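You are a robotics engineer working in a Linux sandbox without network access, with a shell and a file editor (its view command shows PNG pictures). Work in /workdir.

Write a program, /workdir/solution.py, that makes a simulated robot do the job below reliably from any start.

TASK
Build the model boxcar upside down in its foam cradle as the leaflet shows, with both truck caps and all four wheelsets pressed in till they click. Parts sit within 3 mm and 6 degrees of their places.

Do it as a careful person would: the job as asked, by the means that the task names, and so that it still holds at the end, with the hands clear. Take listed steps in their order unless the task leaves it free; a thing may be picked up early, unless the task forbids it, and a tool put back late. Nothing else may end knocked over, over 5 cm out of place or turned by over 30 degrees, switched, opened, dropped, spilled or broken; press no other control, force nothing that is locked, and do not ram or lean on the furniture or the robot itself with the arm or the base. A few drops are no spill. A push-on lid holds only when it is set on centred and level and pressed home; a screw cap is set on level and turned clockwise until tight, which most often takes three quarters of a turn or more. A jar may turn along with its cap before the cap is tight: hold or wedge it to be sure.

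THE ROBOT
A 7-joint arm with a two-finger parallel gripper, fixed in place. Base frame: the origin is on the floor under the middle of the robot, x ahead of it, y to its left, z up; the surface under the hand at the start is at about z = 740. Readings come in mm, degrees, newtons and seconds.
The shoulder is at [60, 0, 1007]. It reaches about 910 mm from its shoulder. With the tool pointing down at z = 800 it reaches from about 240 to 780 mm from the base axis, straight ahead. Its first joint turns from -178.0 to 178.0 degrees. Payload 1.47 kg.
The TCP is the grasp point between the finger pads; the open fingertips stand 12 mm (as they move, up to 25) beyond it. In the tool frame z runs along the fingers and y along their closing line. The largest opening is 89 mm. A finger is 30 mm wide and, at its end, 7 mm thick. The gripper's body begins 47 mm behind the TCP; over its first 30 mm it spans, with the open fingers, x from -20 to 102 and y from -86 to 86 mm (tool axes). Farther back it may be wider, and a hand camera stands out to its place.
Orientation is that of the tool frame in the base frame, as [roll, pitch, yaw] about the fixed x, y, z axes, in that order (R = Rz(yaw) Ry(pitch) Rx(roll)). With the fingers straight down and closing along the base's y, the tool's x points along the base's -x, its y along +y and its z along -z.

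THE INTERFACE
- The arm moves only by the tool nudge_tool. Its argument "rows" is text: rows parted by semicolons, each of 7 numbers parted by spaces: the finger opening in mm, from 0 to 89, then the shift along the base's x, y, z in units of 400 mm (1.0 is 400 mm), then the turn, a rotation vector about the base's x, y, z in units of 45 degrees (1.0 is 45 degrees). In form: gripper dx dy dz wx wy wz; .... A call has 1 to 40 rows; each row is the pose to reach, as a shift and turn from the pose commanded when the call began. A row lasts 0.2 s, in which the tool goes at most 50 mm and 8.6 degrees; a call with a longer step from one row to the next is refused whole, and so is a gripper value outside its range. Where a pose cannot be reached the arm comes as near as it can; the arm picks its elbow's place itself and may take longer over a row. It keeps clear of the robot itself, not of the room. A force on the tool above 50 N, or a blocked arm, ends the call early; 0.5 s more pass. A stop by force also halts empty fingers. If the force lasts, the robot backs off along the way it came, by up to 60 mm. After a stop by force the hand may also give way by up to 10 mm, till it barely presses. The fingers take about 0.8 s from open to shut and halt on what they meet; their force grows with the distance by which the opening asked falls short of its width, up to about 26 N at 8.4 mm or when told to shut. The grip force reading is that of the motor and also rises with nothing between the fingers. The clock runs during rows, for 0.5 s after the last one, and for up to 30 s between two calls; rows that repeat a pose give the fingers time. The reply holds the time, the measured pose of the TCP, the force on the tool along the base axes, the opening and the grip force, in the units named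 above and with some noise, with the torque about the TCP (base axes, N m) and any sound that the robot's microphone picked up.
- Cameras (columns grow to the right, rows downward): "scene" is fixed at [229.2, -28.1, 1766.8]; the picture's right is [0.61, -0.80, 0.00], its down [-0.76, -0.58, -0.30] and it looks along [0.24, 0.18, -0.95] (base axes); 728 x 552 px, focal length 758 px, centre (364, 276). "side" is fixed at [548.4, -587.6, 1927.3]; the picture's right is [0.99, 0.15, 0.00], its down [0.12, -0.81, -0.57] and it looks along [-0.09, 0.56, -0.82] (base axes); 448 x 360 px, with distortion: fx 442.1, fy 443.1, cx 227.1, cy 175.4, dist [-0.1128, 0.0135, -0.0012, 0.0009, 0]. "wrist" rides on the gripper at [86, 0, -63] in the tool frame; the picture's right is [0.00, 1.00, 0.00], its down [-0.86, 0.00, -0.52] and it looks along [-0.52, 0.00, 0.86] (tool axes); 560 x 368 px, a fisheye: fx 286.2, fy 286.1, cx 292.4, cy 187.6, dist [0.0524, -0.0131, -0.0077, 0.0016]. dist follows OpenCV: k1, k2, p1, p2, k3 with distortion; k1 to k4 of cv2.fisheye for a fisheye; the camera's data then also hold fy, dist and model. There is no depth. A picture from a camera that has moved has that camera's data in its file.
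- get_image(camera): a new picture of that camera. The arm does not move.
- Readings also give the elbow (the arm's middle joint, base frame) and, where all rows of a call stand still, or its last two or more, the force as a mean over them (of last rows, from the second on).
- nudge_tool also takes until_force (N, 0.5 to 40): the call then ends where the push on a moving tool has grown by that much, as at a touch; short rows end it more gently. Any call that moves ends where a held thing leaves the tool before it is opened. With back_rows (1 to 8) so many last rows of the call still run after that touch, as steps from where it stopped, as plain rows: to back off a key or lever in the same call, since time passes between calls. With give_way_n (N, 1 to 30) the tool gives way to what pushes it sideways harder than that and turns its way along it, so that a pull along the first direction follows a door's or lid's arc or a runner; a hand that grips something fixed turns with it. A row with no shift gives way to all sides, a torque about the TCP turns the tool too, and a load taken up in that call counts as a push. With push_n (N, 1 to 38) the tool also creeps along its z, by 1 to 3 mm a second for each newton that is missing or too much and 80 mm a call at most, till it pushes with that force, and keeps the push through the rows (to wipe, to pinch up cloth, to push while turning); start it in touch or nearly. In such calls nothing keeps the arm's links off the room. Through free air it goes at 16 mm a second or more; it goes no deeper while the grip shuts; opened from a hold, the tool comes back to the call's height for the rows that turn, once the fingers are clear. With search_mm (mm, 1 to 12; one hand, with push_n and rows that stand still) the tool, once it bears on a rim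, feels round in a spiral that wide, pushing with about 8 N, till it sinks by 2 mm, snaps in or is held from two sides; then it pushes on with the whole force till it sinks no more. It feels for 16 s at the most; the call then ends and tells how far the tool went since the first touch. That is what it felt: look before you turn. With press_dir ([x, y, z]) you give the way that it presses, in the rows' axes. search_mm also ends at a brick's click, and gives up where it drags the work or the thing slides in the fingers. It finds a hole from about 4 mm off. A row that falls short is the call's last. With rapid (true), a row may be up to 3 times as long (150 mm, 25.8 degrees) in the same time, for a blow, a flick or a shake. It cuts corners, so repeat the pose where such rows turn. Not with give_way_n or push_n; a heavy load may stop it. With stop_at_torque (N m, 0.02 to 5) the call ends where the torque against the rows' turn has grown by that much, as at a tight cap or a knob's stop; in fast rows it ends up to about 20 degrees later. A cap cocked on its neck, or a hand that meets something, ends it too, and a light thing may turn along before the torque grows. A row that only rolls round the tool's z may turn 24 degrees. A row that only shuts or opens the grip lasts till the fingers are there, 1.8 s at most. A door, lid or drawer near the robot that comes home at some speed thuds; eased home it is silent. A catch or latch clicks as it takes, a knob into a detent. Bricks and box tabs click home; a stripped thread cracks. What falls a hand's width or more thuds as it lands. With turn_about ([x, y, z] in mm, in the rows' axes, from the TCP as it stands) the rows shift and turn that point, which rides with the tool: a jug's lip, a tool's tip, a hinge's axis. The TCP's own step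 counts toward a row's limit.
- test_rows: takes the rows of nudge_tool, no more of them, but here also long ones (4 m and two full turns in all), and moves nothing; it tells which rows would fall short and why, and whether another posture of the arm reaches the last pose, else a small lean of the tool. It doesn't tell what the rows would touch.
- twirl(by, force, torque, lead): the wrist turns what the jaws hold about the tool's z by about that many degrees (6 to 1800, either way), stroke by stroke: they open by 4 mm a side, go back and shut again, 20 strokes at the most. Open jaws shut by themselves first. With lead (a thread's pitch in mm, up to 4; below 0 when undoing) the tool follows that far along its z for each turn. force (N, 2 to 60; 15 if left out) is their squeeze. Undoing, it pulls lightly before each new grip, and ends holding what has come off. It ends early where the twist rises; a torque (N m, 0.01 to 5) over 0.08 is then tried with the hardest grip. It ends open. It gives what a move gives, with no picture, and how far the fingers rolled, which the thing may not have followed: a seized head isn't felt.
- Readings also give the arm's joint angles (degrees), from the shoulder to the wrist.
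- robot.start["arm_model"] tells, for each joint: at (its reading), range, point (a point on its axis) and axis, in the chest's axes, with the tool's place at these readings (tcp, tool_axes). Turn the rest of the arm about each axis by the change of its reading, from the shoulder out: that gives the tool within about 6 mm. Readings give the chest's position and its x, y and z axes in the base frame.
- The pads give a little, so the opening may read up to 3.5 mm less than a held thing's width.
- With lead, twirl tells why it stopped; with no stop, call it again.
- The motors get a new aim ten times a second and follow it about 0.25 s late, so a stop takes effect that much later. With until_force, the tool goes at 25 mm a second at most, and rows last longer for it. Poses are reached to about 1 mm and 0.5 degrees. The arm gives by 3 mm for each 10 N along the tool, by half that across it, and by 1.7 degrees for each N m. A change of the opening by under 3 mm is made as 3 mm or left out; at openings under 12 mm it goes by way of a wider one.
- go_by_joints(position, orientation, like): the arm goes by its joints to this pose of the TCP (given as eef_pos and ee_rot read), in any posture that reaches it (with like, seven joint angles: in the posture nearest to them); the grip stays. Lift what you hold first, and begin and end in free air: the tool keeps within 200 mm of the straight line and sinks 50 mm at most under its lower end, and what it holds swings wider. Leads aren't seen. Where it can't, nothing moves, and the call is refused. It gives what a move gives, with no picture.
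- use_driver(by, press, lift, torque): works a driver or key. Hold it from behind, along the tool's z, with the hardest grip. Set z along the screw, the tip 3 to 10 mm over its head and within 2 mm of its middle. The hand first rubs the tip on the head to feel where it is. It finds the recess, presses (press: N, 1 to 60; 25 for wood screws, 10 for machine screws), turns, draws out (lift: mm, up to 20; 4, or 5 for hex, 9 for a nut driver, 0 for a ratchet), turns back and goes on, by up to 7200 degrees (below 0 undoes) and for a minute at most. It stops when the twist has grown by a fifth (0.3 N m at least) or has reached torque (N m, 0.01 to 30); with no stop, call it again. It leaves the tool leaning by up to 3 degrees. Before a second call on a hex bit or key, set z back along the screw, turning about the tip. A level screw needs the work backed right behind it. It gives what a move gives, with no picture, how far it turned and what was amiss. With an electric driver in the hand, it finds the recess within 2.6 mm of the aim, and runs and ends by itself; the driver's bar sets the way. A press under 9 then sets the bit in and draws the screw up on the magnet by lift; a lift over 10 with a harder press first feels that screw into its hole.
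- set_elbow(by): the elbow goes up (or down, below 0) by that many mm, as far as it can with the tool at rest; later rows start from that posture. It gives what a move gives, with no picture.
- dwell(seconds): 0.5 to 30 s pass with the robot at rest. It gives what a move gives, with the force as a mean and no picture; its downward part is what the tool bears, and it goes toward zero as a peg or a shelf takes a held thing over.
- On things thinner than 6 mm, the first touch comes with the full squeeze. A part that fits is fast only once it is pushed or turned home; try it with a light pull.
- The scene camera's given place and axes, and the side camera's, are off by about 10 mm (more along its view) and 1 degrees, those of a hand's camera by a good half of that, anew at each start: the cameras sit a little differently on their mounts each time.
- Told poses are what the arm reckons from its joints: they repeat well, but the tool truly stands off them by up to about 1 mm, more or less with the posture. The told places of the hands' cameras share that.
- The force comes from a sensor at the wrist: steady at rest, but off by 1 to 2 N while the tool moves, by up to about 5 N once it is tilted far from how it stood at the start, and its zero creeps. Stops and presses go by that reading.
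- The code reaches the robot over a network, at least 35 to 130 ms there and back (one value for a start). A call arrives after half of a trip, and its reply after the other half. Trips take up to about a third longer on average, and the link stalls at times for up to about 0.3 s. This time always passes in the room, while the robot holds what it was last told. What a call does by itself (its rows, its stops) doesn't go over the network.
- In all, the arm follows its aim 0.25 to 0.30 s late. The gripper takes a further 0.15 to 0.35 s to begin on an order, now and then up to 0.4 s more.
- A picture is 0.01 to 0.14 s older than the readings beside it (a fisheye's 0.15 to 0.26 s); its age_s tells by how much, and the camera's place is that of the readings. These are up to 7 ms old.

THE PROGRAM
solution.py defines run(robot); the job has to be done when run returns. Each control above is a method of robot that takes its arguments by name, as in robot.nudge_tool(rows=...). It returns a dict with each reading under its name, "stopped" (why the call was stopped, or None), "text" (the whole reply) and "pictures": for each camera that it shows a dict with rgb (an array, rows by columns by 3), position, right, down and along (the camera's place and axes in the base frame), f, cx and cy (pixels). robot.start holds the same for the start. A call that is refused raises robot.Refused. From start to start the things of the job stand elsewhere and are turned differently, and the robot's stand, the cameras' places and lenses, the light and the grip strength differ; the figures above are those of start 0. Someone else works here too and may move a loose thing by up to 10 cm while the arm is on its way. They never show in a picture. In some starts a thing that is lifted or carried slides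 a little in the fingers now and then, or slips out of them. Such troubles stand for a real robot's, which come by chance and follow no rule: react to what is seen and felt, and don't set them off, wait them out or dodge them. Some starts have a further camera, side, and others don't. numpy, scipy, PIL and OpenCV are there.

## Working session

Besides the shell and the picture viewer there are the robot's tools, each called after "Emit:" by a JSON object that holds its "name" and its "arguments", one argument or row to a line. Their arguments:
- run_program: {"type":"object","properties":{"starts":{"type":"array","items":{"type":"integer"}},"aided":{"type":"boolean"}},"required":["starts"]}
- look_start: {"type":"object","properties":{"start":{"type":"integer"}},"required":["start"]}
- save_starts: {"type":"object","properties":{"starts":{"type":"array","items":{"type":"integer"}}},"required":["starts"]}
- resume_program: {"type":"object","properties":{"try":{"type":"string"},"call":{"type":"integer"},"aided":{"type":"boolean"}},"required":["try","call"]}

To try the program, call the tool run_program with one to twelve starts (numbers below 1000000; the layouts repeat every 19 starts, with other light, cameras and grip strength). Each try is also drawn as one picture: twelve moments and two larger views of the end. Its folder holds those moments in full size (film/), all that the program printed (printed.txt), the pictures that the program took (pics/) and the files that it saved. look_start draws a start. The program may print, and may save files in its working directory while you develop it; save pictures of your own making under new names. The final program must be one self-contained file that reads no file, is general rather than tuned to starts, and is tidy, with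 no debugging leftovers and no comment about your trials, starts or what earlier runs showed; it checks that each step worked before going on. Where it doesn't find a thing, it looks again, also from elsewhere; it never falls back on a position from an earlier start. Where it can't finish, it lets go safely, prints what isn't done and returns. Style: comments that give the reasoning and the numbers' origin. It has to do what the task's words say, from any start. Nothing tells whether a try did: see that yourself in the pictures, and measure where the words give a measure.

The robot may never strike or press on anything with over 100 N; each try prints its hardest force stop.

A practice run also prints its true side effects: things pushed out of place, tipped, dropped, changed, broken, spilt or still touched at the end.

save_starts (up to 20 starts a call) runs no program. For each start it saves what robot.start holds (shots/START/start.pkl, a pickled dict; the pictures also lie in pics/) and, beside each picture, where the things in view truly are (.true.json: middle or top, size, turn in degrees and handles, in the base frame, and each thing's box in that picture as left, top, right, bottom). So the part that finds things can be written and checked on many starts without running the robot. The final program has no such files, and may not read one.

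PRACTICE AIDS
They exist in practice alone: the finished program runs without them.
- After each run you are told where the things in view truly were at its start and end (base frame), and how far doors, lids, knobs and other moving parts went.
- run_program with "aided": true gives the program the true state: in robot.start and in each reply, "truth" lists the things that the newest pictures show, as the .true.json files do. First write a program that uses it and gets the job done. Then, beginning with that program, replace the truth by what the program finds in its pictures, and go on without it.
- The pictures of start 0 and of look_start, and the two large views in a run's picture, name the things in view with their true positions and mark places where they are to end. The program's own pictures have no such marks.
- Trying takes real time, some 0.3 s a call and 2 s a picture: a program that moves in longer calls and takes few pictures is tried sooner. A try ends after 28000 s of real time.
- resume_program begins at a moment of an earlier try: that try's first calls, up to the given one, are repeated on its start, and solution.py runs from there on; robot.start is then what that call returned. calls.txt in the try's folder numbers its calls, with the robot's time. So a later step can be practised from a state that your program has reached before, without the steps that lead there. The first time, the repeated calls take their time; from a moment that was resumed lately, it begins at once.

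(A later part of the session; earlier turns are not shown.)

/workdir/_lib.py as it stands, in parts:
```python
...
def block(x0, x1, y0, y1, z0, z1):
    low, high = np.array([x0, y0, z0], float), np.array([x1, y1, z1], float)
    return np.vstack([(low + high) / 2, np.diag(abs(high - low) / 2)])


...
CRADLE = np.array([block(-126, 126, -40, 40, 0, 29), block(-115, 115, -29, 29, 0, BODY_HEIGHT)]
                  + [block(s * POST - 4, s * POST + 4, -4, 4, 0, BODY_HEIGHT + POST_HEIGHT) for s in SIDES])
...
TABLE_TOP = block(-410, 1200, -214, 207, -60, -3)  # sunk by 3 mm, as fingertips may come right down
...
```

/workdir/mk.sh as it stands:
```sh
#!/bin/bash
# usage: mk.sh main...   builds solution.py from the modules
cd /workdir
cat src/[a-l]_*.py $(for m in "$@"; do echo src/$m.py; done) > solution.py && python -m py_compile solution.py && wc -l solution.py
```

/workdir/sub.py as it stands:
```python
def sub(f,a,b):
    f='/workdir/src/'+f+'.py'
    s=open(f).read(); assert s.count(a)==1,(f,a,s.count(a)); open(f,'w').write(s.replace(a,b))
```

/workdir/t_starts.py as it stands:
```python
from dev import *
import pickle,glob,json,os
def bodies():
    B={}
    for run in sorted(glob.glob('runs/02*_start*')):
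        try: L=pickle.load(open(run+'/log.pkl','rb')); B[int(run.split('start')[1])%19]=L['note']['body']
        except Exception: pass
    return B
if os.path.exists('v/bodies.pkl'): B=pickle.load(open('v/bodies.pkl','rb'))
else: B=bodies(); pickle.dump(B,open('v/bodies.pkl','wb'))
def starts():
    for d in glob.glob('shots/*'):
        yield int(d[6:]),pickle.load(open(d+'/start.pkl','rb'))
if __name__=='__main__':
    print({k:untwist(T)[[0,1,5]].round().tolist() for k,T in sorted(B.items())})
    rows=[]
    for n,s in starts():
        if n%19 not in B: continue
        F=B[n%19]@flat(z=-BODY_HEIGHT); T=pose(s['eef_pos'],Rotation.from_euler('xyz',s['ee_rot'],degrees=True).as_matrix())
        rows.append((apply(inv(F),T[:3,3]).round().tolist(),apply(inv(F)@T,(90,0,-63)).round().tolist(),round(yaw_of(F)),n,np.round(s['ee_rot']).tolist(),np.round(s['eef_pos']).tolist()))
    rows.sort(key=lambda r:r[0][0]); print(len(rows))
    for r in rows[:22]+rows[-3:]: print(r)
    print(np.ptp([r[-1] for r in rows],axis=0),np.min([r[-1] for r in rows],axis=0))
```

View /workdir/v/a.png

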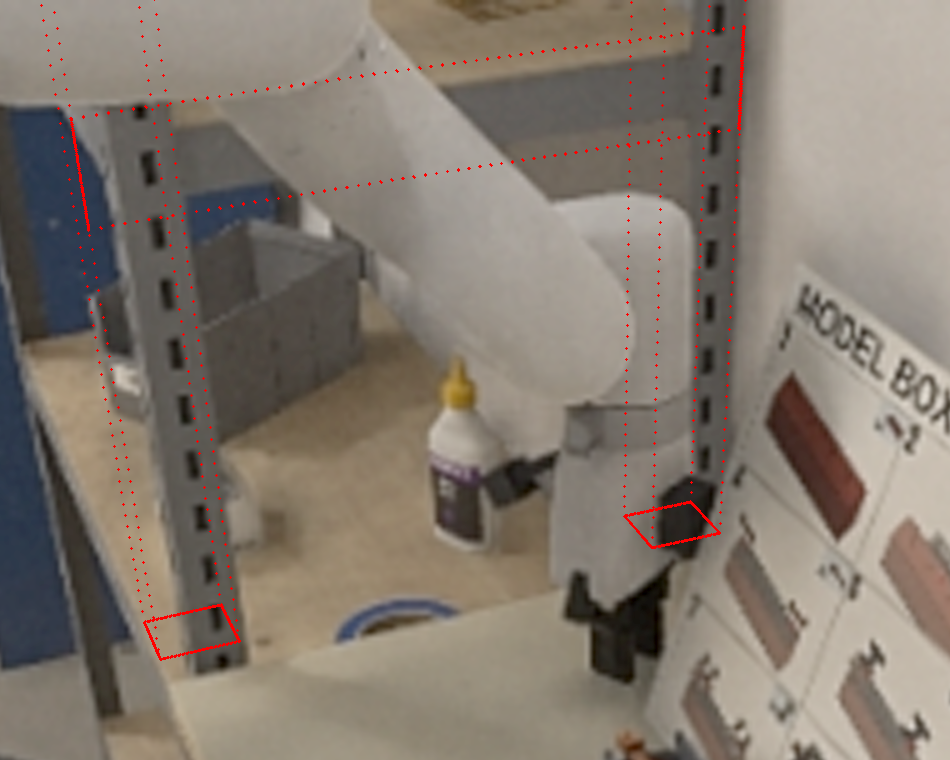

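```bash
cd /workdir && grep -n "FURNITURE" src/[a-l]_*.py; python - <<'E'
from sub import sub
sub('e_room','''FURNITURE = np.array([
    block(-900, 1200, 202, 400, -700, 1200),  # wall
    block(-900, -410, -215, 400, -700, 1200),  # shelving on the left
    block(431,''','''SURROUNDINGS = np.array([
    block(-900, 1200, 202, 400, -700, 1200),  # the wall
    # The shelving on the left is open between its posts, up to the rail of a shelf.
    block(-900, -410, -215, -160, -700, 1200), block(-900, -410, 150, 400, -700, 1200),
    block(-900, -410, -215, 400, 285, 1200), block(-900, -510, -215, 400, -700, 1200)])
FURNITURE = np.array([
    block(431,''')
sub('g_pilot','[[TABLE_TOP], CRADLE, FURNITURE]','[[TABLE_TOP], CRADLE, SURROUNDINGS, FURNITURE]')
sub('h_find','FURNITURE[2:]','FURNITURE')
E
grep -n "FURNITURE" src/[a-l]_*.py; ./mk.sh y0 z_log; (timeout 500 python t_grasp.py 2>&1 | grep NONE | cut -c1-300 > v/tg.txt &) ; timeout 520 python t_moved.py 6 250 2>&1 | tail -12; cat v/tg.txt
```

```text
src/e_room.py:101:FURNITURE = np.array([
src/g_pilot.py:53:        return np.vstack([placed(self.frame, np.vstack([[TABLE_TOP], CRADLE, FURNITURE])), self.leaflet_blocks()])
src/h_find.py:132:        fixed = np.vstack([placed(bench.frame, np.vstack([CRADLE * SWELL, FURNITURE[2:]])), bench.leaflet_blocks()])
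src/e_room.py:106:FURNITURE = np.array([
src/g_pilot.py:53:        return np.vstack([placed(self.frame, np.vstack([[TABLE_TOP], CRADLE, SURROUNDINGS, FURNITURE])), self.leaflet_blocks()])
src/h_find.py:132:        fixed = np.vstack([placed(bench.frame, np.vstack([CRADLE * SWELL, FURNITURE])), bench.leaflet_blocks()])
2462 solution.py
0 truck cap [-261.  107.] -79 reach 563
11 truck frame [271. 152.] 82 reach 853
{'fits': 199, 'regrasp': 46, 'none': 2, 'drag': 1}
```

```bash
cd /workdir && cat src/i_stray.py
```

```text
# ---------------------------------------------------------------- finding a part that lies any way up

FOAM = Shape([box(-125, 125, -39, 39, 0, 29)])
PAINTED = Shape([box(-114, 114, -28, 28, 29, BODY_HEIGHT)])


def grown(mask, cells):
    return cv2.dilate(mask.astype(np.uint8), np.ones((2 * cells + 1,) * 2)) > 0


def strangeness(plan, bench):
    """0 where the plan has the colour of what is known to be there, 1 where it has another."""
    eye = plan.view.camera()[:3, 3]
    layers = [(FOAM, bench.frame), (PAINTED, bench.frame)]
    layers += [(t.kind.shape, t.T) for t in sorted(bench.things, key=lambda t: t.middle()[2]) if t.score > 0.5]
    rays, front = unit(plan.points - eye), np.where(plan.shown & bench.over_table(plan.points, 3), 0, -1)
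    for k, (shape, T) in enumerate(layers, 1):
        corners = unit(apply(T, shape.corners) - eye)
        axis = unit(corners.mean(0))
        mask = plan.framed & (rays @ axis > (corners @ axis).min())
        mask[mask] = shape.hides(apply(inv(T), eye + 900 * rays[mask]), apply(inv(T), eye))
        front[mask] = k
    strange = (front >= 0).astype(np.float32)
    for k in np.unique(front[front >= 0]):
        usual, near = np.median(plan.tints[front == k], axis=0), grown(front == k, 2)
        light, red, blue = (plan.tints[near] - usual).T
        # Shadows and side faces are darker by up to a half, and a little paler.
        odd = np.max([ramp(light, 0.15, 0.3), ramp(-light, 0.6, 0.9),
                      ramp(np.hypot(red, blue) - 0.25 * norm(usual[1:]), 0.05, 0.11)], axis=0)
        strange[near] = np.minimum(strange[near], odd * (k == 0 or layers[k - 1][0] is not WHEELSET.shape))
    return cv2.medianBlur(strange, 3)


def votes_for(kind, plan, bench):
    """For a part speaks its own colour in a strange place; against it, a known thing of another colour."""
    strange = strangeness(plan, bench)
    alike = np.maximum(plan.maps[kind], strange * (kind is WHEELSET))
    votes = plan.framed * (strange * alike - (1 - alike) * (1 - 0.7 * strange))
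    # A patch that is much wider than the part is something else.
    around = cv2.GaussianBlur(np.maximum(votes, 0), (0, 0), 16 if kind is UNDERFRAME else 6)
    return (votes - 2 * np.maximum(around - 0.55, 0)).astype(np.float32)


def hints(kind, plan, bench):
    """Where a picture shows something of this kind's colour that isn't known: (strength, point)."""
    votes = cv2.GaussianBlur(np.maximum(votes_for(kind, plan, bench), 0), (0, 0), 3 + kind.high[0] / 15)
    eye, blocks = plan.view.camera()[:3, 3], bench.blocks()
    votes *= bench.over_table(plan.points, -5)
    for _ in range(4):
        at = np.unravel_index(votes.argmax(), votes.shape)
        # It lies where its line of sight first meets something.
        ray = np.linspace(eye, plan.points[at], 60)
        yield votes[at], ray[max(30, (~hidden(ray, eye, blocks)).sum() - 1)]
        votes[norm(plan.points - plan.points[at]) < 20 + kind.high[0]] = 0


class Hunt:
    """The search for a part's pose near a point, in pictures from several sides. It works on poses of the middle."""

    def __init__(self, kind, near, views, bench):
        self.kind, self.near, self.bench, self.plans = kind, near, bench, [Plan(view, bench) for view in views]
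        self.votes = [votes_for(kind, plan, bench) for plan in self.plans]
        self.rows = kind.shape.rows[RANDOM.permutation(len(kind.shape.rows))[:120]] - [kind.middle, *np.zeros((3, 3))]
        self.inner = self.rows[:, 0] - 0.8 * (self.rows[:, 2] + self.rows[:, 3])
        self.radii = np.sqrt((self.inner**2).mean(0).sum() - (self.inner**2).mean(0))  # about its three axes
        # The votes that the part's edges could win in plain sight.
        plain = Guess(pose(near - kind.middle), np.ones(6))
        self.full = max(30, sum(Sighting(view, kind.shape, plain).outline().share.sum() for view in views))

    def colour(self, points, votes):
        """The mean vote of the pictures on these points."""
        total = 0
        for plan, vote in zip(self.plans, votes):
            eye, corner = plan.view.camera()[:3, 3], plan.points[0, 0]
            rays = (points - eye) @ spin("z", plan.yaw)
            cells = (rays * ((corner - eye)[2] / rays[..., 2:]) + (eye - corner) @ spin("z", plan.yaw)) / plan.STEP
            total = total + cv2.remap(vote, cells[..., :2].astype(np.float32), None, cv2.INTER_LINEAR)
        return total / len(votes) - 0.3 * np.clip(self.bench.level - points[..., 2], 0, 5)

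    def edges(self, poses):
        """How well the part's edges lie on edges of the pictures, in each of these poses."""
        total = 0
        for plan in self.plans:
            T = inv(plan.view.camera()) @ poses
            rows = np.einsum("nij,mkj->knmi", T[:, :3, :3], self.rows, optimize=True)
            points = rows[0] + T[:, None, :3, 3]
            uv = plan.view.project(points)
            normals = unit(plan.view.project(points + 0.1 * rows[1]) - uv)[..., ::-1] * [1, -1]
            faces = ((rows[2:] * points).sum(-1) < 0).sum(0)
            tensor = cv2.remap(plan.view.tensor, uv.astype(np.float32), None, cv2.INTER_LINEAR)
            total = total + (sharpness(tensor, normals, 20) ** 2 * np.choose(faces, (0, 1, 0.5))).mean(1)
        return total / len(self.plans)

    def merit(self, poses, votes, sharp):
        points = np.swapaxes(poses[:, :3, :3] @ self.inner[:120 if sharp else 60].T, 1, 2) + poses[:, None, :3, 3]
        return self.colour(points, votes).mean(1) + (2 * self.edges(poses) if sharp else 0)

    def climb(self, poses, steps, blur, sharp):
        """Tries random moves of these sizes (mm) on each pose, and keeps what gains. The best come first."""
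        votes = [cv2.GaussianBlur(vote, (0, 0), blur) for vote in self.votes]
        merits = self.merit(poses, votes, sharp)
        for step in steps:
            moves = RANDOM.normal(size=(len(poses), 6)) * (RANDOM.random((len(poses), 6)) < 0.5)
            tried = poses @ twists(moves * step * np.r_[1, 1, 1, np.degrees(1 / self.radii)])
            gains = self.merit(tried, votes, sharp) - merits
            poses[gains > 0], merits = tried[gains > 0], merits + np.maximum(gains, 0)
        return poses[np.argsort(-merits)]

    def distinct(self, poses, count, apart):
        """The first few of these poses that differ by so much."""
        spreads = poses[:, :3, :3] * self.inner.var(0) @ np.swapaxes(poses[:, :3, :3], 1, 2)
        marks = np.c_[poses[:, :3, 3], spreads.reshape(-1, 9) / self.radii.max()]
        kept, left = [], np.arange(len(poses))
        while len(left) and len(kept) < count:
            kept.append(left[0])
            left = left[norm(marks[left] - marks[left[0]]) > apart]
        return poses[kept]

    def seeds(self, count=12000):
        """Random poses with a point of the part where the pictures agree on its colour."""
        steps = np.arange(-60, 60, 3.0)
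        floor = grid_of(self.near[0] + steps, self.near[1] + steps) + self.bench.level * UP
        points = np.vstack([floor + z * UP for z in np.arange(2, 100, 4.0)])
        chances = np.clip(self.colour(points, self.votes), 0.001, 1) ** 3 * np.exp(-norm(points - self.near) / 25)
        poses = twists(np.c_[np.zeros((count, 5)), RANDOM.uniform(-180, 180, count)])
        # Most parts land about upright.
        poses[:, :3, :3] = poses[:, :3, :3] @ Rotation.from_quat(
            RANDOM.normal(size=(count, 4)) + RANDOM.choice([0, 8], (count, 1)) * [0, 0, 0, 1]).as_matrix()
        poses[:, :3, 3] = RANDOM.choice(points.reshape(-1, 3), count, p=(chances / chances.sum()).ravel())
        return poses @ twists(np.c_[-RANDOM.choice(self.inner, count), np.zeros((count, 3))])

    def leads(self):
        """The best poses of a random search, on the colours first and then on the edges."""
        poses = self.climb(self.seeds(), [], 2, False)[:1000]
        poses = self.climb(poses, np.geomspace(5, 1, 50), 1, False)
        poses = self.climb(self.distinct(poses, 150, 2), np.geomspace(2, 0.5, 40), 0.5, True)
        # A part's outline looks much the same when it is turned over or end for end.
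        turns = np.array([pose(turn=turn) for turn in Rotation.create_group("O").as_matrix()])
        poses = (self.distinct(poses, 8, 3)[:, None] @ turns).reshape(-1, 4, 4)
        poses = self.climb(poses, np.geomspace(3, 1, 30), 1, False)
        return self.climb(poses[:100], np.geomspace(2, 0.4, 70), 0.5, True)[:8]

    def judge(self, T, askew=True):
        """Fits the part from this pose to all the pictures. Returns it as a thing, with its merit."""
        kind, bench, sightings = self.kind, self.bench, []
        guess = Guess(T @ pose(-kind.middle), [3, 3, 3, 8, 8, 8] if askew else [3, 3, 0.3, 0.01, 0.01, 8])
        known = [(t.kind.shape, t.T) for t in bench.things if norm(t.middle() - T[:3, 3]) < 60 + t.kind.high[0]]
        for plan in self.plans:
            screens = [Sighting(plan.view, shape, Guess(S, np.ones(6))) for shape, S in known + [(BODY, bench.body)]]
            sightings.append(Sighting(plan.view, kind.shape, guess, screens=screens))
        fit(sightings, [guess], (3, 2, 1.5, 1.5))
        thing = Thing(kind, kind.righted(guess.T), np.mean([s.agreement() for s in sightings]))
        thing.askew, thing.sure = askew, True
        # A part has to rest on something, and can't be within anything. The blocks are right to some 5 mm.
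        afloat, within = clearance(thing.blocks(), bench.blocks()), -clearance(thing.blocks(), bench.fixed_blocks())
        thing.merit = (sum(s.evidence() for s in sightings) / self.full
                       + 0.3 * self.merit((guess.T @ pose(kind.middle))[None], self.votes, False)[0]
                       - 0.02 * max(0, afloat - 5, within - 7))
        return thing

    def find(self, expected=None):
        """The likeliest thing. An expected pose also tells between two that look alike."""
        def worth(thing):
            return thing.merit + (0 if expected is None else 0.02 * thing.T[:3, 2] @ expected[:3, 2])

        middle = pose(self.kind.middle)
        things = [] if expected is None else [self.judge(expected @ middle)]
        for _ in range(3):
            things += map(self.judge, self.leads())
            best = max(things, key=worth)
            if best.merit > 0.4:
                break
        best = max([best] + [self.judge(best.T @ middle @ pose(turn=spin(axis, 180))) for axis in "xyz"], key=worth)
        # If it lies about upright on the table, it is likeliest to lie quite so.
        height = self.bench.level + self.kind.middle[2] - self.kind.low[2]
        upright = self.judge(flat(*best.middle()[:2], height, yaw_of(best.T)), askew=False)
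        self.dev = [round(t.merit, 2) for t in (best, upright)]
        alike = lean_of(best.T) < 5 and norm(best.middle() - upright.middle()) < 3
        return upright if alike or lean_of(best.T) < 20 and upright.merit > best.merit - 0.03 else best


def examine(pilot, kind, point, expected=None):
    """Looks at a place from three sides and enters the part that lies there. Tells whether there is one."""
    bench = pilot.bench
    for first in (True, False):
        views = [pilot.look_at(point, 260 if kind is UNDERFRAME else 180, side=bench.frame[:3, :3] @ unit(np.array(side)))
                 for side in ((0, -0.5, 0.87), (0.45, 0.05, 0.87), (-0.45, 0.05, 0.87))]
        if not any(views):
            return False
        hunt = Hunt(kind, point, [view for view in views if view], bench)
        thing = hunt.find(expected)
        dbg('examine', kind.name, apply(inv(bench.frame), point).round(), '->', apply(inv(bench.frame), thing.middle()).round(), 'askew' if thing.askew else 'flat', round(lean_of(thing.T)), hunt.dev, round(thing.score, 2))
        NOTE.setdefault('hunts', []).append((len(pilot.arm.robot.log), kind.name, point, expected, thing.T, sum(map(bool, views)), [(t.kind.name, t.T, t.score, t.fitted) for t in bench.things]))
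        # A part in its true pose has a merit of 0.2 to 0.7; one that is fitted to something else, up to 0.15.
        if thing.merit < 0.16 - 0.06 * first or not bench.over_table(thing.middle(), -5):
            return False
        if thing.merit > 0.3:
            break
        point, expected = thing.middle(), thing.T
    if thing.score < 0.5:
        return False
    bench.things = [t for t in bench.things if t.score > 0.5 or not t.overlaps(thing)] + [thing]
    return True
```

```bash
cd /workdir && sleep 5; cat v/tg.txt
```

```text
3 12 5.9 NONE steel weight [-250.   89.] yaw -64 r 650 room -1.1 hand 5 obst 16; coupler w17 180 t0 s0 k0 o12 c122; k frame w4 180 t0 s0 k0 o12 c101; heelset w21 90 t43 s5 k0 o12 c153; heelset w37.4 0 t34 s0 k-30 o12 c170
8 14 8.3 coupler w12 180 t0 s0 k0 o12 c25; NONE coupler [-149.   11.] yaw -87 r 459 room -3.3 hand 7 obst 16; NONE coupler [-150.   10.] yaw -87 r 458 room -2.6 hand 7 obst 16; k frame w4 0 t-12 s0 k0 o12 c115
```

Emit:
{"name": "run_program", "arguments": {
  "starts": [301,304,320,311,312,313,314,315,316,317,318,322]
}}

```text
start 301: the program ran to its end; ended at 899 s after 490 calls; force stops 0; side effects: none; picture: runs/036_start301/film.png
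truly, at the start (base frame, mm): steel weight middle [388.0, 266.0, 744.0], turned -167.0 degrees; underframe middle [480.0, 103.0, 746.0], turned -39.0 degrees; knuckle coupler middle [323.0, 402.0, 745.0], turned 80.0 degrees; truck frame middle [728.0, 29.0, 748.0], turned -66.0 degrees; knuckle coupler middle [358.0, 520.0, 745.0], turned 86.0 degrees; truck frame middle [860.0, 71.0, 748.0], turned -90.0 degrees; truck cap middle [217.0, 336.0, 745.0], turned 172.0 degrees; wheelset middle [619.0, -77.0, 750.0], turned -135.0 degrees; wheelset middle [717.0, -200.0, 750.0], turned -20.0 degrees; truck cap middle [449.0, 220.0, 745.0], turned 151.0 degrees; wheelset middle [790.0, -90.0, 750.0], turned 139.0 degrees; wheelset middle [764.0, -156.0, 750.0], turned -97.0 degrees; boxcar body middle [566.0, 198.0, 785.0], turned -45.0 degrees; boxcar leaflet middle [670.0, 277.0, 885.0], turned -46.0 degrees
truly, at the end (base frame, mm): steel weight middle [568.0, 198.0, 808.0], turned -45.0 degrees; underframe middle [567.0, 198.0, 810.0], turned -45.0 degrees; knuckle coupler middle [497.0, 268.0, 813.0], turned 134.0 degrees; truck frame middle [510.0, 255.0, 819.0], turned -45.0 degrees; knuckle coupler middle [637.0, 129.0, 813.0], turned -45.0 degrees; truck frame middle [623.0, 142.0, 819.0], turned 136.0 degrees; truck cap middle [510.0, 255.0, 822.0], turned -172.0 degrees; wheelset middle [523.0, 242.0, 822.0], turned -46.0 degrees; wheelset middle [610.0, 154.0, 822.0], turned -44.0 degrees; truck cap middle [624.0, 142.0, 822.0], turned -133.0 degrees; wheelset middle [498.0, 268.0, 822.0], turned 135.0 degrees; wheelset middle [636.0, 129.0, 822.0], turned -44.0 degrees; boxcar leaflet middle [670.0, 277.0, 885.0], turned -46.0 degrees; boxcar body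 middle [567.0, 198.0, 785.0], turned -45.0 degrees; wheelset holder middle [665.0, -56.0, 743.0], turned -45.0 degrees
The boxcar is built.
cpu 126 calls 490 pics 80

start 304: the program ran to its end; ended at 1117 s after 596 calls; force stops 0; side effects: none; picture: runs/036_start304/film.png
truly, at the start (base frame, mm): steel weight middle [290.0, 265.0, 744.0], turned 55.0 degrees; underframe middle [389.0, 155.0, 746.0], turned -44.0 degrees; knuckle coupler middle [296.0, 353.0, 745.0], turned 63.0 degrees; truck frame middle [711.0, 74.0, 748.0], turned -12.0 degrees; knuckle coupler middle [243.0, 385.0, 745.0], turned 44.0 degrees; truck frame middle [472.0, -42.0, 748.0], turned -61.0 degrees; truck cap middle [416.0, 206.0, 745.0], turned 50.0 degrees; wheelset middle [803.0, 37.0, 750.0], turned 28.0 degrees; wheelset middle [610.0, 55.0, 750.0], turned -15.0 degrees; truck cap middle [347.0, 441.0, 745.0], turned -160.0 degrees; wheelset middle [677.0, -58.0, 750.0], turned 41.0 degrees; wheelset middle [566.0, -132.0, 750.0], turned -158.0 degrees; coach bolt middle [-6.0, 579.0, 1109.0], turned -18.0 degrees; hinge middle [183.0, 658.0, 1101.0], turned -37.0 degrees
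truly, at the end (base frame, mm): steel weight middle [495.0, 199.0, 808.0], turned 135.0 degrees; underframe middle [495.0, 199.0, 810.0], turned -45.0 degrees; knuckle coupler middle [565.0, 129.0, 813.0], turned -45.0 degrees; truck frame middle [551.0, 142.0, 819.0], turned -45.0 degrees; knuckle coupler middle [425.0, 268.0, 813.0], turned 137.0 degrees; truck frame middle [438.0, 255.0, 819.0], turned -46.0 degrees; truck cap middle [438.0, 255.0, 822.0], turned -35.0 degrees; wheelset middle [564.0, 129.0, 822.0], turned -45.0 degrees; wheelset middle [538.0, 155.0, 822.0], turned -45.0 degrees; truck cap middle [552.0, 142.0, 822.0], turned 140.0 degrees; wheelset middle [450.0, 242.0, 822.0], turned 134.0 degrees; wheelset middle [425.0, 268.0, 822.0], turned -45.0 degrees; boxcar leaflet middle [569.0, 304.0, 885.0], turned -44.0 degrees; boxcar body middle [495.0, 199.0, 785.0], turned -45.0 degrees; wheelset holder middle [594.0, -56.0, 743.0], turned -45.0 degrees
LOST coupler 162
The boxcar is built.
cpu 183 calls 596 pics 102

start 320: the program ran to its end; ended at 912 s after 499 calls; force stops 0; side effects: none; picture: runs/036_start320/film.png
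truly, at the start (base frame, mm): steel weight middle [388.0, 266.0, 744.0], turned -167.0 degrees; underframe middle [480.0, 103.0, 746.0], turned -39.0 degrees; knuckle coupler middle [323.0, 402.0, 745.0], turned 80.0 degrees; truck frame middle [728.0, 29.0, 748.0], turned -66.0 degrees; knuckle coupler middle [358.0, 520.0, 745.0], turned 86.0 degrees; truck frame middle [860.0, 71.0, 748.0], turned -90.0 degrees; truck cap middle [217.0, 336.0, 745.0], turned 172.0 degrees; wheelset middle [619.0, -77.0, 750.0], turned -135.0 degrees; wheelset middle [717.0, -200.0, 750.0], turned -20.0 degrees; truck cap middle [449.0, 220.0, 745.0], turned 151.0 degrees; wheelset middle [790.0, -90.0, 750.0], turned 139.0 degrees; wheelset middle [764.0, -156.0, 750.0], turned -97.0 degrees; hinge middle [254.0, 658.0, 1101.0], turned -37.0 degrees
truly, at the end (base frame, mm): steel weight middle [567.0, 198.0, 808.0], turned -45.0 degrees; underframe middle [567.0, 199.0, 810.0], turned -45.0 degrees; knuckle coupler middle [497.0, 268.0, 813.0], turned 135.0 degrees; truck frame middle [510.0, 255.0, 819.0], turned -45.0 degrees; knuckle coupler middle [636.0, 129.0, 813.0], turned -45.0 degrees; truck frame middle [622.0, 142.0, 819.0], turned 135.0 degrees; truck cap middle [510.0, 255.0, 822.0], turned -172.0 degrees; wheelset middle [523.0, 242.0, 822.0], turned -45.0 degrees; wheelset middle [610.0, 154.0, 822.0], turned -45.0 degrees; truck cap middle [623.0, 142.0, 822.0], turned -146.0 degrees; wheelset middle [497.0, 268.0, 822.0], turned 135.0 degrees; wheelset middle [635.0, 129.0, 822.0], turned -45.0 degrees; boxcar leaflet middle [670.0, 277.0, 885.0], turned -46.0 degrees; boxcar body middle [567.0, 198.0, 785.0], turned -45.0 degrees; wheelset holder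 middle [665.0, -56.0, 743.0], turned -45.0 degrees
The boxcar is built.
cpu 129 calls 499 pics 82

start 311: the program ran to its end; ended at 891 s after 505 calls; force stops 0; side effects: none; picture: runs/036_start311/film.png
truly, at the start (base frame, mm): steel weight middle [320.0, 397.0, 744.0], turned 142.0 degrees; underframe middle [438.0, 110.0, 746.0], turned 138.0 degrees; knuckle coupler middle [318.0, 226.0, 745.0], turned 26.0 degrees; truck frame middle [643.0, 10.0, 748.0], turned 59.0 degrees; knuckle coupler middle [282.0, 310.0, 745.0], turned -57.0 degrees; truck frame middle [867.0, 38.0, 748.0], turned 157.0 degrees; truck cap middle [231.0, 198.0, 745.0], turned -161.0 degrees; wheelset middle [431.0, 10.0, 750.0], turned 96.0 degrees; wheelset middle [726.0, -44.0, 750.0], turned -101.0 degrees; truck cap middle [393.0, 324.0, 745.0], turned -1.0 degrees; wheelset middle [763.0, -4.0, 750.0], turned 31.0 degrees; wheelset middle [585.0, -150.0, 750.0], turned -136.0 degrees; boxcar leaflet middle [611.0, 263.0, 885.0], turned -44.0 degrees; boxcar body middle [530.0, 163.0, 785.0], turned -45.0 degrees
truly, at the end (base frame, mm): steel weight middle [532.0, 163.0, 808.0], turned 135.0 degrees; underframe middle [531.0, 163.0, 810.0], turned 135.0 degrees; knuckle coupler middle [601.0, 94.0, 813.0], turned -45.0 degrees; truck frame middle [475.0, 220.0, 819.0], turned 136.0 degrees; knuckle coupler middle [462.0, 233.0, 813.0], turned 135.0 degrees; truck frame middle [588.0, 107.0, 819.0], turned 137.0 degrees; truck cap middle [475.0, 220.0, 822.0], turned 173.0 degrees; wheelset middle [488.0, 207.0, 822.0], turned 135.0 degrees; wheelset middle [601.0, 94.0, 822.0], turned -44.0 degrees; truck cap middle [588.0, 107.0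, 822.0], turned 58.0 degrees; wheelset middle [574.0, 119.0, 822.0], turned -43.0 degrees; wheelset middle [462.0, 232.0, 822.0], turned -44.0 degrees; boxcar leaflet middle [611.0, 263.0, 885.0], turned -44.0 degrees; boxcar body middle [531.0, 163.0, 785.0], turned -45.0 degrees; wheelset holder middle [629.0, -92.0, 743.0], turned -45.0 degrees
LOST wheelset 375
The boxcar is built.
cpu 139 calls 505 pics 88

start 312: the program ran to its end; ended at 862 s after 456 calls; force stops 0; side effects: none; picture: runs/036_start312/film.png
truly, at the start (base frame, mm): steel weight middle [297.0, 341.0, 744.0], turned -129.0 degrees; underframe middle [326.0, 132.0, 746.0], turned -34.0 degrees; knuckle coupler middle [186.0, 295.0, 745.0], turned 41.0 degrees; truck frame middle [603.0, 83.0, 748.0], turned -61.0 degrees; knuckle coupler middle [361.0, 346.0, 745.0], turned -132.0 degrees; truck frame middle [757.0, 146.0, 748.0], turned -142.0 degrees; truck cap middle [453.0, 137.0, 745.0], turned 109.0 degrees; wheelset middle [626.0, -151.0, 750.0], turned 58.0 degrees; wheelset middle [498.0, 94.0, 750.0], turned -70.0 degrees; truck cap middle [168.0, 344.0, 745.0], turned -175.0 degrees; wheelset middle [723.0, -12.0, 750.0], turned -89.0 degrees; wheelset middle [675.0, -15.0, 751.0], turned 68.0 degrees; boxcar leaflet middle [526.0, 358.0, 885.0], turned -44.0 degrees; boxcar body middle [460.0, 233.0, 785.0], turned -45.0 degrees
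truly, at the end (base frame, mm): steel weight middle [460.0, 234.0, 808.0], turned -45.0 degrees; underframe middle [460.0, 234.0, 810.0], turned -45.0 degrees; knuckle coupler middle [391.0, 304.0, 813.0], turned 135.0 degrees; truck frame middle [404.0, 291.0, 819.0], turned 135.0 degrees; knuckle coupler middle [530.0, 164.0, 813.0], turned -45.0 degrees; truck frame middle [516.0, 177.0, 819.0], turned -45.0 degrees; truck cap middle [517.0, 177.0, 822.0], turned -175.0 degrees; wheelset middle [416.0, 278.0, 822.0], turned 135.0 degrees; wheelset middle [391.0, 303.0, 822.0], turned 135.0 degrees; truck cap middle [404.0, 291.0, 822.0], turned 147.0 degrees; wheelset middle [529.0, 164.0, 822.0], turned -45.0 degrees; wheelset middle [504.0, 190.0, 822.0], turned -45.0 degrees; boxcar leaflet middle [526.0, 358.0, 885.0], turned -44.0 degrees; boxcar body middle [460.0, 234.0, 785.0], turned -45.0 degrees; wheelset holder middle [559.0, -21.0, 743.0], turned -45.0 degrees
The boxcar is built.
cpu 135 calls 456 pics 75

start 313: the program ran to its end; ended at 549 s after 293 calls; force stops 0; side effects: none; picture: runs/036_start313/film.png
truly, at the start (base frame, mm): steel weight middle [215.0, 385.0, 744.0], turned 35.0 degrees; underframe middle [351.0, 184.0, 746.0], turned -46.0 degrees; knuckle coupler middle [295.0, 338.0, 745.0], turned 67.0 degrees; truck frame middle [475.0, 50.0, 748.0], turned 149.0 degrees; knuckle coupler middle [247.0, 497.0, 745.0], turned 60.0 degrees; truck frame middle [709.0, 15.0, 748.0], turned -18.0 degrees; truck cap middle [341.0, 597.0, 745.0], turned 36.0 degrees; wheelset middle [601.0, 153.0, 750.0], turned 27.0 degrees; wheelset middle [768.0, 214.0, 750.0], turned -90.0 degrees; truck cap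 middle [187.0, 580.0, 745.0], turned -123.0 degrees; wheelset middle [455.0, 170.0, 752.0], turned -163.0 degrees; wheelset middle [559.0, -37.0, 750.0], turned 42.0 degrees; boxcar leaflet middle [554.0, 398.0, 885.0], turned -45.0 degrees; boxcar body middle [460.0, 304.0, 785.0], turned -45.0 degrees; wheelset holder middle [518.0, 119.0, 743.0], turned -45.0 degrees
truly, at the end (base frame, mm): steel weight middle [460.0, 305.0, 808.0], turned 135.0 degrees; underframe middle [460.0, 304.0, 810.0], turned -45.0 degrees; knuckle coupler middle [390.0, 374.0, 813.0], turned 135.0 degrees; truck frame middle [404.0, 361.0, 819.0], turned 135.0 degrees; knuckle coupler middle [530.0, 235.0, 813.0], turned -45.0 degrees; truck frame middle [517.0, 248.0, 819.0], turned -45.0 degrees; truck cap middle [403.0, 361.0, 822.0], turned 21.0 degrees; wheelset middle [601.0, 153.0, 750.0], turned 27.0 degrees; wheelset middle [768.0, 214.0, 750.0], turned -90.0 degrees; truck cap middle [187.0, 580.0, 745.0], turned -124.0 degrees; wheelset middle [455.0, 170.0, 752.0], turned -163.0 degrees; wheelset middle [559.0, -37.0, 750.0], turned 42.0 degrees; boxcar leaflet middle [554.0, 398.0, 885.0], turned -45.0 degrees; boxcar body middle [460.0, 304.0, 785.0], turned -45.0 degrees; wheelset holder middle [518.0, 119.0, 743.0], turned -45.0 degrees
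Stopped: there is no room to set the truck cap down.
Not done: truck cap at the right end, wheelset at the left end, wheelset at the left end, wheelset at the right end, wheelset at the right end.
cpu 104 calls 293 pics 52

start 314: the program ran to its end; ended at 1019 s after 601 calls; force stops 0; side effects: none; picture: runs/036_start314/film.png
truly, at the start (base frame, mm): steel weight middle [317.0, 541.0, 744.0], turned -171.0 degrees; underframe middle [476.0, 372.0, 746.0], turned -45.0 degrees; knuckle coupler middle [453.0, 552.0, 745.0], turned 127.0 degrees; truck frame middle [658.0, 62.0, 748.0], turned 33.0 degrees; knuckle coupler middle [380.0, 360.0, 745.0], turned -46.0 degrees; truck frame middle [772.0, -23.0, 748.0], turned -164.0 degrees; truck cap middle [367.0, 467.0, 745.0], turned 110.0 degrees; wheelset middle [868.0, 158.0, 750.0], turned 114.0 degrees; wheelset middle [752.0, 249.0, 750.0], turned -85.0 degrees; truck cap middle [438.0, 335.0, 745.0], turned -36.0 degrees; wheelset middle [757.0, 163.0, 750.0], turned 175.0 degrees; wheelset middle [599.0, 230.0, 750.0], turned -160.0 degrees
truly, at the end (base frame, mm): steel weight middle [602.0, 375.0, 808.0], turned 135.0 degrees; underframe middle [602.0, 375.0, 810.0], turned -45.0 degrees; knuckle coupler middle [672.0, 305.0, 813.0], turned -45.0 degrees; truck frame middle [546.0, 431.0, 819.0], turned 136.0 degrees; knuckle coupler middle [533.0, 444.0, 813.0], turned 134.0 degrees; truck frame middle [659.0, 318.0, 819.0], turned 136.0 degrees; truck cap middle [659.0, 318.0, 822.0], turned 86.0 degrees; wheelset middle [646.0, 331.0, 822.0], turned 137.0 degrees; wheelset middle [533.0, 444.0, 822.0], turned -44.0 degrees; truck cap middle [546.0,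 431.0, 822.0], turned -35.0 degrees; wheelset middle [559.0, 419.0, 822.0], turned -44.0 degrees; wheelset middle [672.0, 306.0, 822.0], turned -44.0 degrees; boxcar leaflet middle [701.0, 475.0, 885.0], turned -45.0 degrees; boxcar body middle [602.0, 375.0, 785.0], turned -45.0 degrees; wheelset holder middle [700.0, 120.0, 743.0], turned -45.0 degrees
The boxcar is built.
cpu 166 calls 601 pics 108

start 315: the program ran to its end; ended at 846 s after 445 calls; force stops 0; side effects: bx cap0 on the floor; picture: runs/036_start315/film.png
truly, at the start (base frame, mm): steel weight middle [415.0, 292.0, 744.0], turned 129.0 degrees; underframe middle [529.0, 123.0, 746.0], turned 160.0 degrees; knuckle coupler middle [432.0, 521.0, 745.0], turned -2.0 degrees; truck frame middle [729.0, 89.0, 748.0], turned -3.0 degrees; knuckle coupler middle [416.0, 437.0, 745.0], turned -151.0 degrees; truck frame middle [843.0, 101.0, 748.0], turned 72.0 degrees; truck cap middle [346.0, 443.0, 745.0], turned 143.0 degrees; wheelset middle [684.0, -72.0, 751.0], turned -12.0 degrees; wheelset middle [904.0, -3.0, 750.0], turned -46.0 degrees; truck cap middle [282.0, 316.0, 745.0], turned -163.0 degrees; wheelset middle [598.0, -25.0, 750.0], turned -6.0 degrees; wheelset middle [779.0, -145.0, 750.0], turned -39.0 degrees; boxcar body middle [601.0, 233.0, 785.0], turned -45.0 degrees; boxcar leaflet middle [701.0, 334.0, 885.0], turned -45.0 degrees
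truly, at the end (base frame, mm): steel weight middle [601.0, 235.0, 808.0], turned 136.0 degrees; underframe middle [601.0, 235.0, 810.0], turned 135.0 degrees; knuckle coupler middle [531.0, 304.0, 813.0], turned 135.0 degrees; truck frame middle [544.0, 291.0, 819.0], turned 135.0 degrees; knuckle coupler middle [671.0, 165.0, 813.0], turned -45.0 degrees; truck frame middle [599.0, 125.0, 764.0], turned 78.0 degrees; wheelset middle [684.0, -72.0, 751.0], turned -12.0 degrees; wheelset middle [904.0, -3.0, 750.0], turned -46.0 degrees; truck cap middle [544.0, 291.0, 822.0], turned 171.0 degrees; wheelset middle [598.0, -25.0, 750.0], turned -6.0 degrees; wheelset middle [779.0, -145.0, 750.0], turned -39.0 degrees; boxcar body middle [601.0, 235.0, 785.0], turned -45.0 degrees; boxcar leaflet middle [701.0, 334.0, 885.0], turned -45.0 degrees; wheelset holder middle [703.0, -14.0, 743.0], turned -42.0 degrees
Stopped: no loose truck cap was found.
Not done: truck cap at the right end, wheelset at the left end, wheelset at the left end, wheelset at the right end, wheelset at the right end.
cpu 243 calls 445 pics 100

start 316: the program ran to its end; ended at 836 s after 457 calls; force stops 0; side effects: none; picture: runs/036_start316/film.png
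truly, at the start (base frame, mm): steel weight middle [417.0, 11.0, 744.0], turned -123.0 degrees; underframe middle [353.0, -168.0, 746.0], turned -92.0 degrees; knuckle coupler middle [312.0, -2.0, 745.0], turned -37.0 degrees; truck frame middle [456.0, -396.0, 748.0], turned 81.0 degrees; knuckle coupler middle [259.0, -61.0, 745.0], turned -90.0 degrees; truck frame middle [438.0, -497.0, 748.0], turned 27.0 degrees; truck cap middle [540.0, 67.0, 745.0], turned -95.0 degrees; wheelset middle [339.0, -340.0, 750.0], turned 91.0 degrees; wheelset middle [560.0, -524.0, 750.0], turned -45.0 degrees; truck cap middle [345.0, 145.0, 745.0], turned 165.0 degrees; wheelset middle [281.0, -212.0, 750.0], turned -74.0 degrees; wheelset middle [286.0, -595.0, 750.0], turned 102.0 degrees; boxcar body middle [440.0, -210.0, 785.0], turned -90.0 degrees; boxcar leaflet middle [581.0, -210.0, 885.0], turned -90.0 degrees; hinge middle [545.0, 335.0, 1101.0], turned -82.0 degrees
truly, at the end (base frame, mm): steel weight middle [441.0, -210.0, 808.0], turned -90.0 degrees; underframe middle [440.0, -210.0, 810.0], turned -90.0 degrees; knuckle coupler middle [441.0, -112.0, 813.0], turned 90.0 degrees; truck frame middle [440.0, -290.0, 819.0], turned 90.0 degrees; knuckle coupler middle [440.0, -309.0, 813.0], turned -90.0 degrees; truck frame middle [441.0, -131.0, 819.0], turned 91.0 degrees; truck cap middle [441.0, -131.0, 822.0], turned -138.0 degrees; wheelset middle [441.0, -149.0, 822.0], turned 90.0 degrees; wheelset middle [440.0, -308.0, 822.0], turned -90.0 degrees; truck cap middle [440.0, -291.0, 822.0], turned 167.0 degrees; wheelset middle [441.0, -113.0, 822.0], turned 91.0 degrees; wheelset middle [440.0, -272.0, 822.0], turned 90.0 degrees; boxcar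 leaflet middle [581.0, -210.0, 885.0], turned -90.0 degrees; boxcar body middle [440.0, -211.0, 785.0], turned -90.0 degrees; wheelset holder middle [330.0, -460.0, 743.0], turned -90.0 degrees
The boxcar is built.
cpu 138 calls 457 pics 75

start 317: the program ran to its end; ended at 878 s after 491 calls; force stops 0; side effects: none; picture: runs/036_start317/film.png
truly, at the start (base frame, mm): steel weight middle [161.0, 480.0, 744.0], turned 58.0 degrees; underframe middle [301.0, 279.0, 746.0], turned -35.0 degrees; knuckle coupler middle [341.0, 345.0, 745.0], turned 122.0 degrees; truck frame middle [745.0, 205.0, 748.0], turned 105.0 degrees; knuckle coupler middle [82.0, 492.0, 745.0], turned -76.0 degrees; truck frame middle [628.0, 233.0, 748.0], turned 134.0 degrees; truck cap middle [192.0, 389.0, 745.0], turned -39.0 degrees; wheelset middle [455.0, 71.0, 750.0], turned 48.0 degrees; wheelset middle [539.0, 211.0, 750.0], turned -19.0 degrees; truck cap middle [208.0, 703.0, 745.0], turned -19.0 degrees; wheelset middle [596.0, 19.0, 750.0], turned -48.0 degrees; wheelset middle [647.0, 64.0, 750.0], turned -61.0 degrees; boxcar leaflet middle [489.0, 475.0, 885.0], turned -45.0 degrees; boxcar body middle [389.0, 375.0, 785.0], turned -45.0 degrees; wheelset holder middle [488.0, 120.0, 743.0], turned -45.0 degrees
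truly, at the end (base frame, mm): steel weight middle [390.0, 376.0, 808.0], turned 135.0 degrees; underframe middle [389.0, 376.0, 810.0], turned -45.0 degrees; knuckle coupler middle [459.0, 306.0, 813.0], turned -45.0 degrees; truck frame middle [446.0, 319.0, 819.0], turned -45.0 degrees; knuckle coupler middle [320.0, 445.0, 813.0], turned 135.0 degrees; truck frame middle [333.0, 432.0, 819.0], turned -44.0 degrees; truck cap middle [333.0, 432.0, 822.0], turned -55.0 degrees; wheelset middle [346.0, 419.0, 822.0], turned 136.0 degrees; wheelset middle [433.0, 332.0, 822.0], turned -44.0 degrees; truck cap middle [446.0, 319.0, 822.0], turned -107.0 degrees; wheelset middle [320.0, 444.0, 822.0], turned -44.0 degrees; wheelset middle [459.0, 307.0, 822.0], turned 135.0 degrees; boxcar leaflet middle [489.0, 475.0, 885.0], turned -45.0 degrees; boxcar body middle [390.0, 376.0, 785.0], turned -45.0 degrees; wheelset holder middle [488.0, 120.0, 743.0], turned -45.0 degrees
The boxcar is built.
cpu 128 calls 491 pics 81

start 318: the program ran to its end; ended at 856 s after 470 calls; force stops 0; side effects: none; picture: runs/036_start318/film.png
truly, at the start (base frame, mm): steel weight middle [456.0, 463.0, 744.0], turned 71.0 degrees; underframe middle [459.0, 45.0, 746.0], turned -43.0 degrees; knuckle coupler middle [440.0, 323.0, 745.0], turned 61.0 degrees; truck frame middle [698.0, 67.0, 748.0], turned 100.0 degrees; knuckle coupler middle [256.0, 340.0, 745.0], turned 131.0 degrees; truck frame middle [800.0, 7.0, 748.0], turned -21.0 degrees; truck cap middle [328.0, 302.0, 745.0], turned 56.0 degrees; wheelset middle [541.0, 79.0, 750.0], turned -130.0 degrees; wheelset middle [827.0, -79.0, 750.0], turned -158.0 degrees; truck cap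 middle [393.0, 475.0, 745.0], turned 121.0 degrees; wheelset middle [419.0, 203.0, 750.0], turned 47.0 degrees; wheelset middle [695.0, -149.0, 750.0], turned 7.0 degrees; wheelset holder middle [665.0, -56.0, 743.0], turned -45.0 degrees
truly, at the end (base frame, mm): steel weight middle [566.0, 199.0, 808.0], turned -45.0 degrees; underframe middle [566.0, 199.0, 810.0], turned -45.0 degrees; knuckle coupler middle [636.0, 129.0, 813.0], turned -45.0 degrees; truck frame middle [510.0, 255.0, 819.0], turned 135.0 degrees; knuckle coupler middle [497.0, 268.0, 813.0], turned 135.0 degrees; truck frame middle [622.0, 142.0, 819.0], turned -45.0 degrees; truck cap middle [623.0, 142.0, 822.0], turned 14.0 degrees; wheelset middle [498.0, 268.0, 822.0], turned -45.0 degrees; wheelset middle [610.0, 154.0, 822.0], turned 135.0 degrees; truck cap middle [510.0, 255.0, 822.0], turned 88.0 degrees; wheelset middle [635.0, 129.0, 822.0], turned 135.0 degrees; wheelset middle [523.0, 242.0, 822.0], turned 135.0 degrees; boxcar leaflet middle [666.0, 298.0, 885.0], turned -45.0 degrees; boxcar body middle [566.0, 198.0, 785.0], turned -45.0 degrees; wheelset holder middle [665.0, -56.0, 743.0], turned -45.0 degrees
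The boxcar is built.
cpu 131 calls 470 pics 76

start 322: the program ran to its end; ended at 852 s after 485 calls; force stops 0; side effects: none; picture: runs/036_start322/film.png
truly, at the start (base frame, mm): steel weight middle [271.0, 543.0, 744.0], turned 51.0 degrees; underframe middle [353.0, 301.0, 746.0], turned 129.0 degrees; knuckle coupler middle [346.0, 461.0, 745.0], turned -19.0 degrees; truck frame middle [652.0, 144.0, 748.0], turned 113.0 degrees; knuckle coupler middle [330.0, 412.0, 745.0], turned -51.0 degrees; truck frame middle [806.0, 112.0, 748.0], turned 177.0 degrees; truck cap middle [269.0, 421.0, 745.0], turned 79.0 degrees; wheelset middle [719.0, 188.0, 750.0], turned -8.0 degrees; wheelset middle [540.0, 181.0, 751.0], turned 103.0 degrees; truck cap middle [395.0, 499.0, 745.0], turned 63.0 degrees; wheelset middle [596.0, 217.0, 750.0], turned 176.0 degrees; wheelset middle [473.0, 169.0, 750.0], turned -151.0 degrees; boxcar body middle [495.0, 340.0, 785.0], turned -45.0 degrees; wheelset holder middle [594.0, 85.0, 743.0], turned -45.0 degrees; boxcar leaflet middle [589.0, 438.0, 885.0], turned -45.0 degrees
truly, at the end (base frame, mm): steel weight middle [496.0, 340.0, 808.0], turned 135.0 degrees; underframe middle [496.0, 339.0, 810.0], turned 135.0 degrees; knuckle coupler middle [426.0, 410.0, 813.0], turned 135.0 degrees; truck frame middle [439.0, 396.0, 819.0], turned 133.0 degrees; knuckle coupler middle [565.0, 270.0, 813.0], turned -45.0 degrees; truck frame middle [552.0, 283.0, 819.0], turned 135.0 degrees; truck cap middle [439.0, 396.0, 822.0], turned 63.0 degrees; wheelset middle [539.0, 296.0, 822.0], turned -45.0 degrees; wheelset middle [427.0, 409.0, 822.0], turned -46.0 degrees; truck cap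 middle [552.0, 283.0, 822.0], turned -73.0 degrees; wheelset middle [564.0, 270.0, 822.0], turned 134.0 degrees; wheelset middle [452.0, 383.0, 822.0], turned -47.0 degrees; boxcar leaflet middle [589.0, 438.0, 885.0], turned -45.0 degrees; boxcar body middle [496.0, 340.0, 785.0], turned -45.0 degrees; wheelset holder middle [594.0, 85.0, 743.0], turned -45.0 degrees
The boxcar is built.
cpu 119 calls 485 pics 77
```

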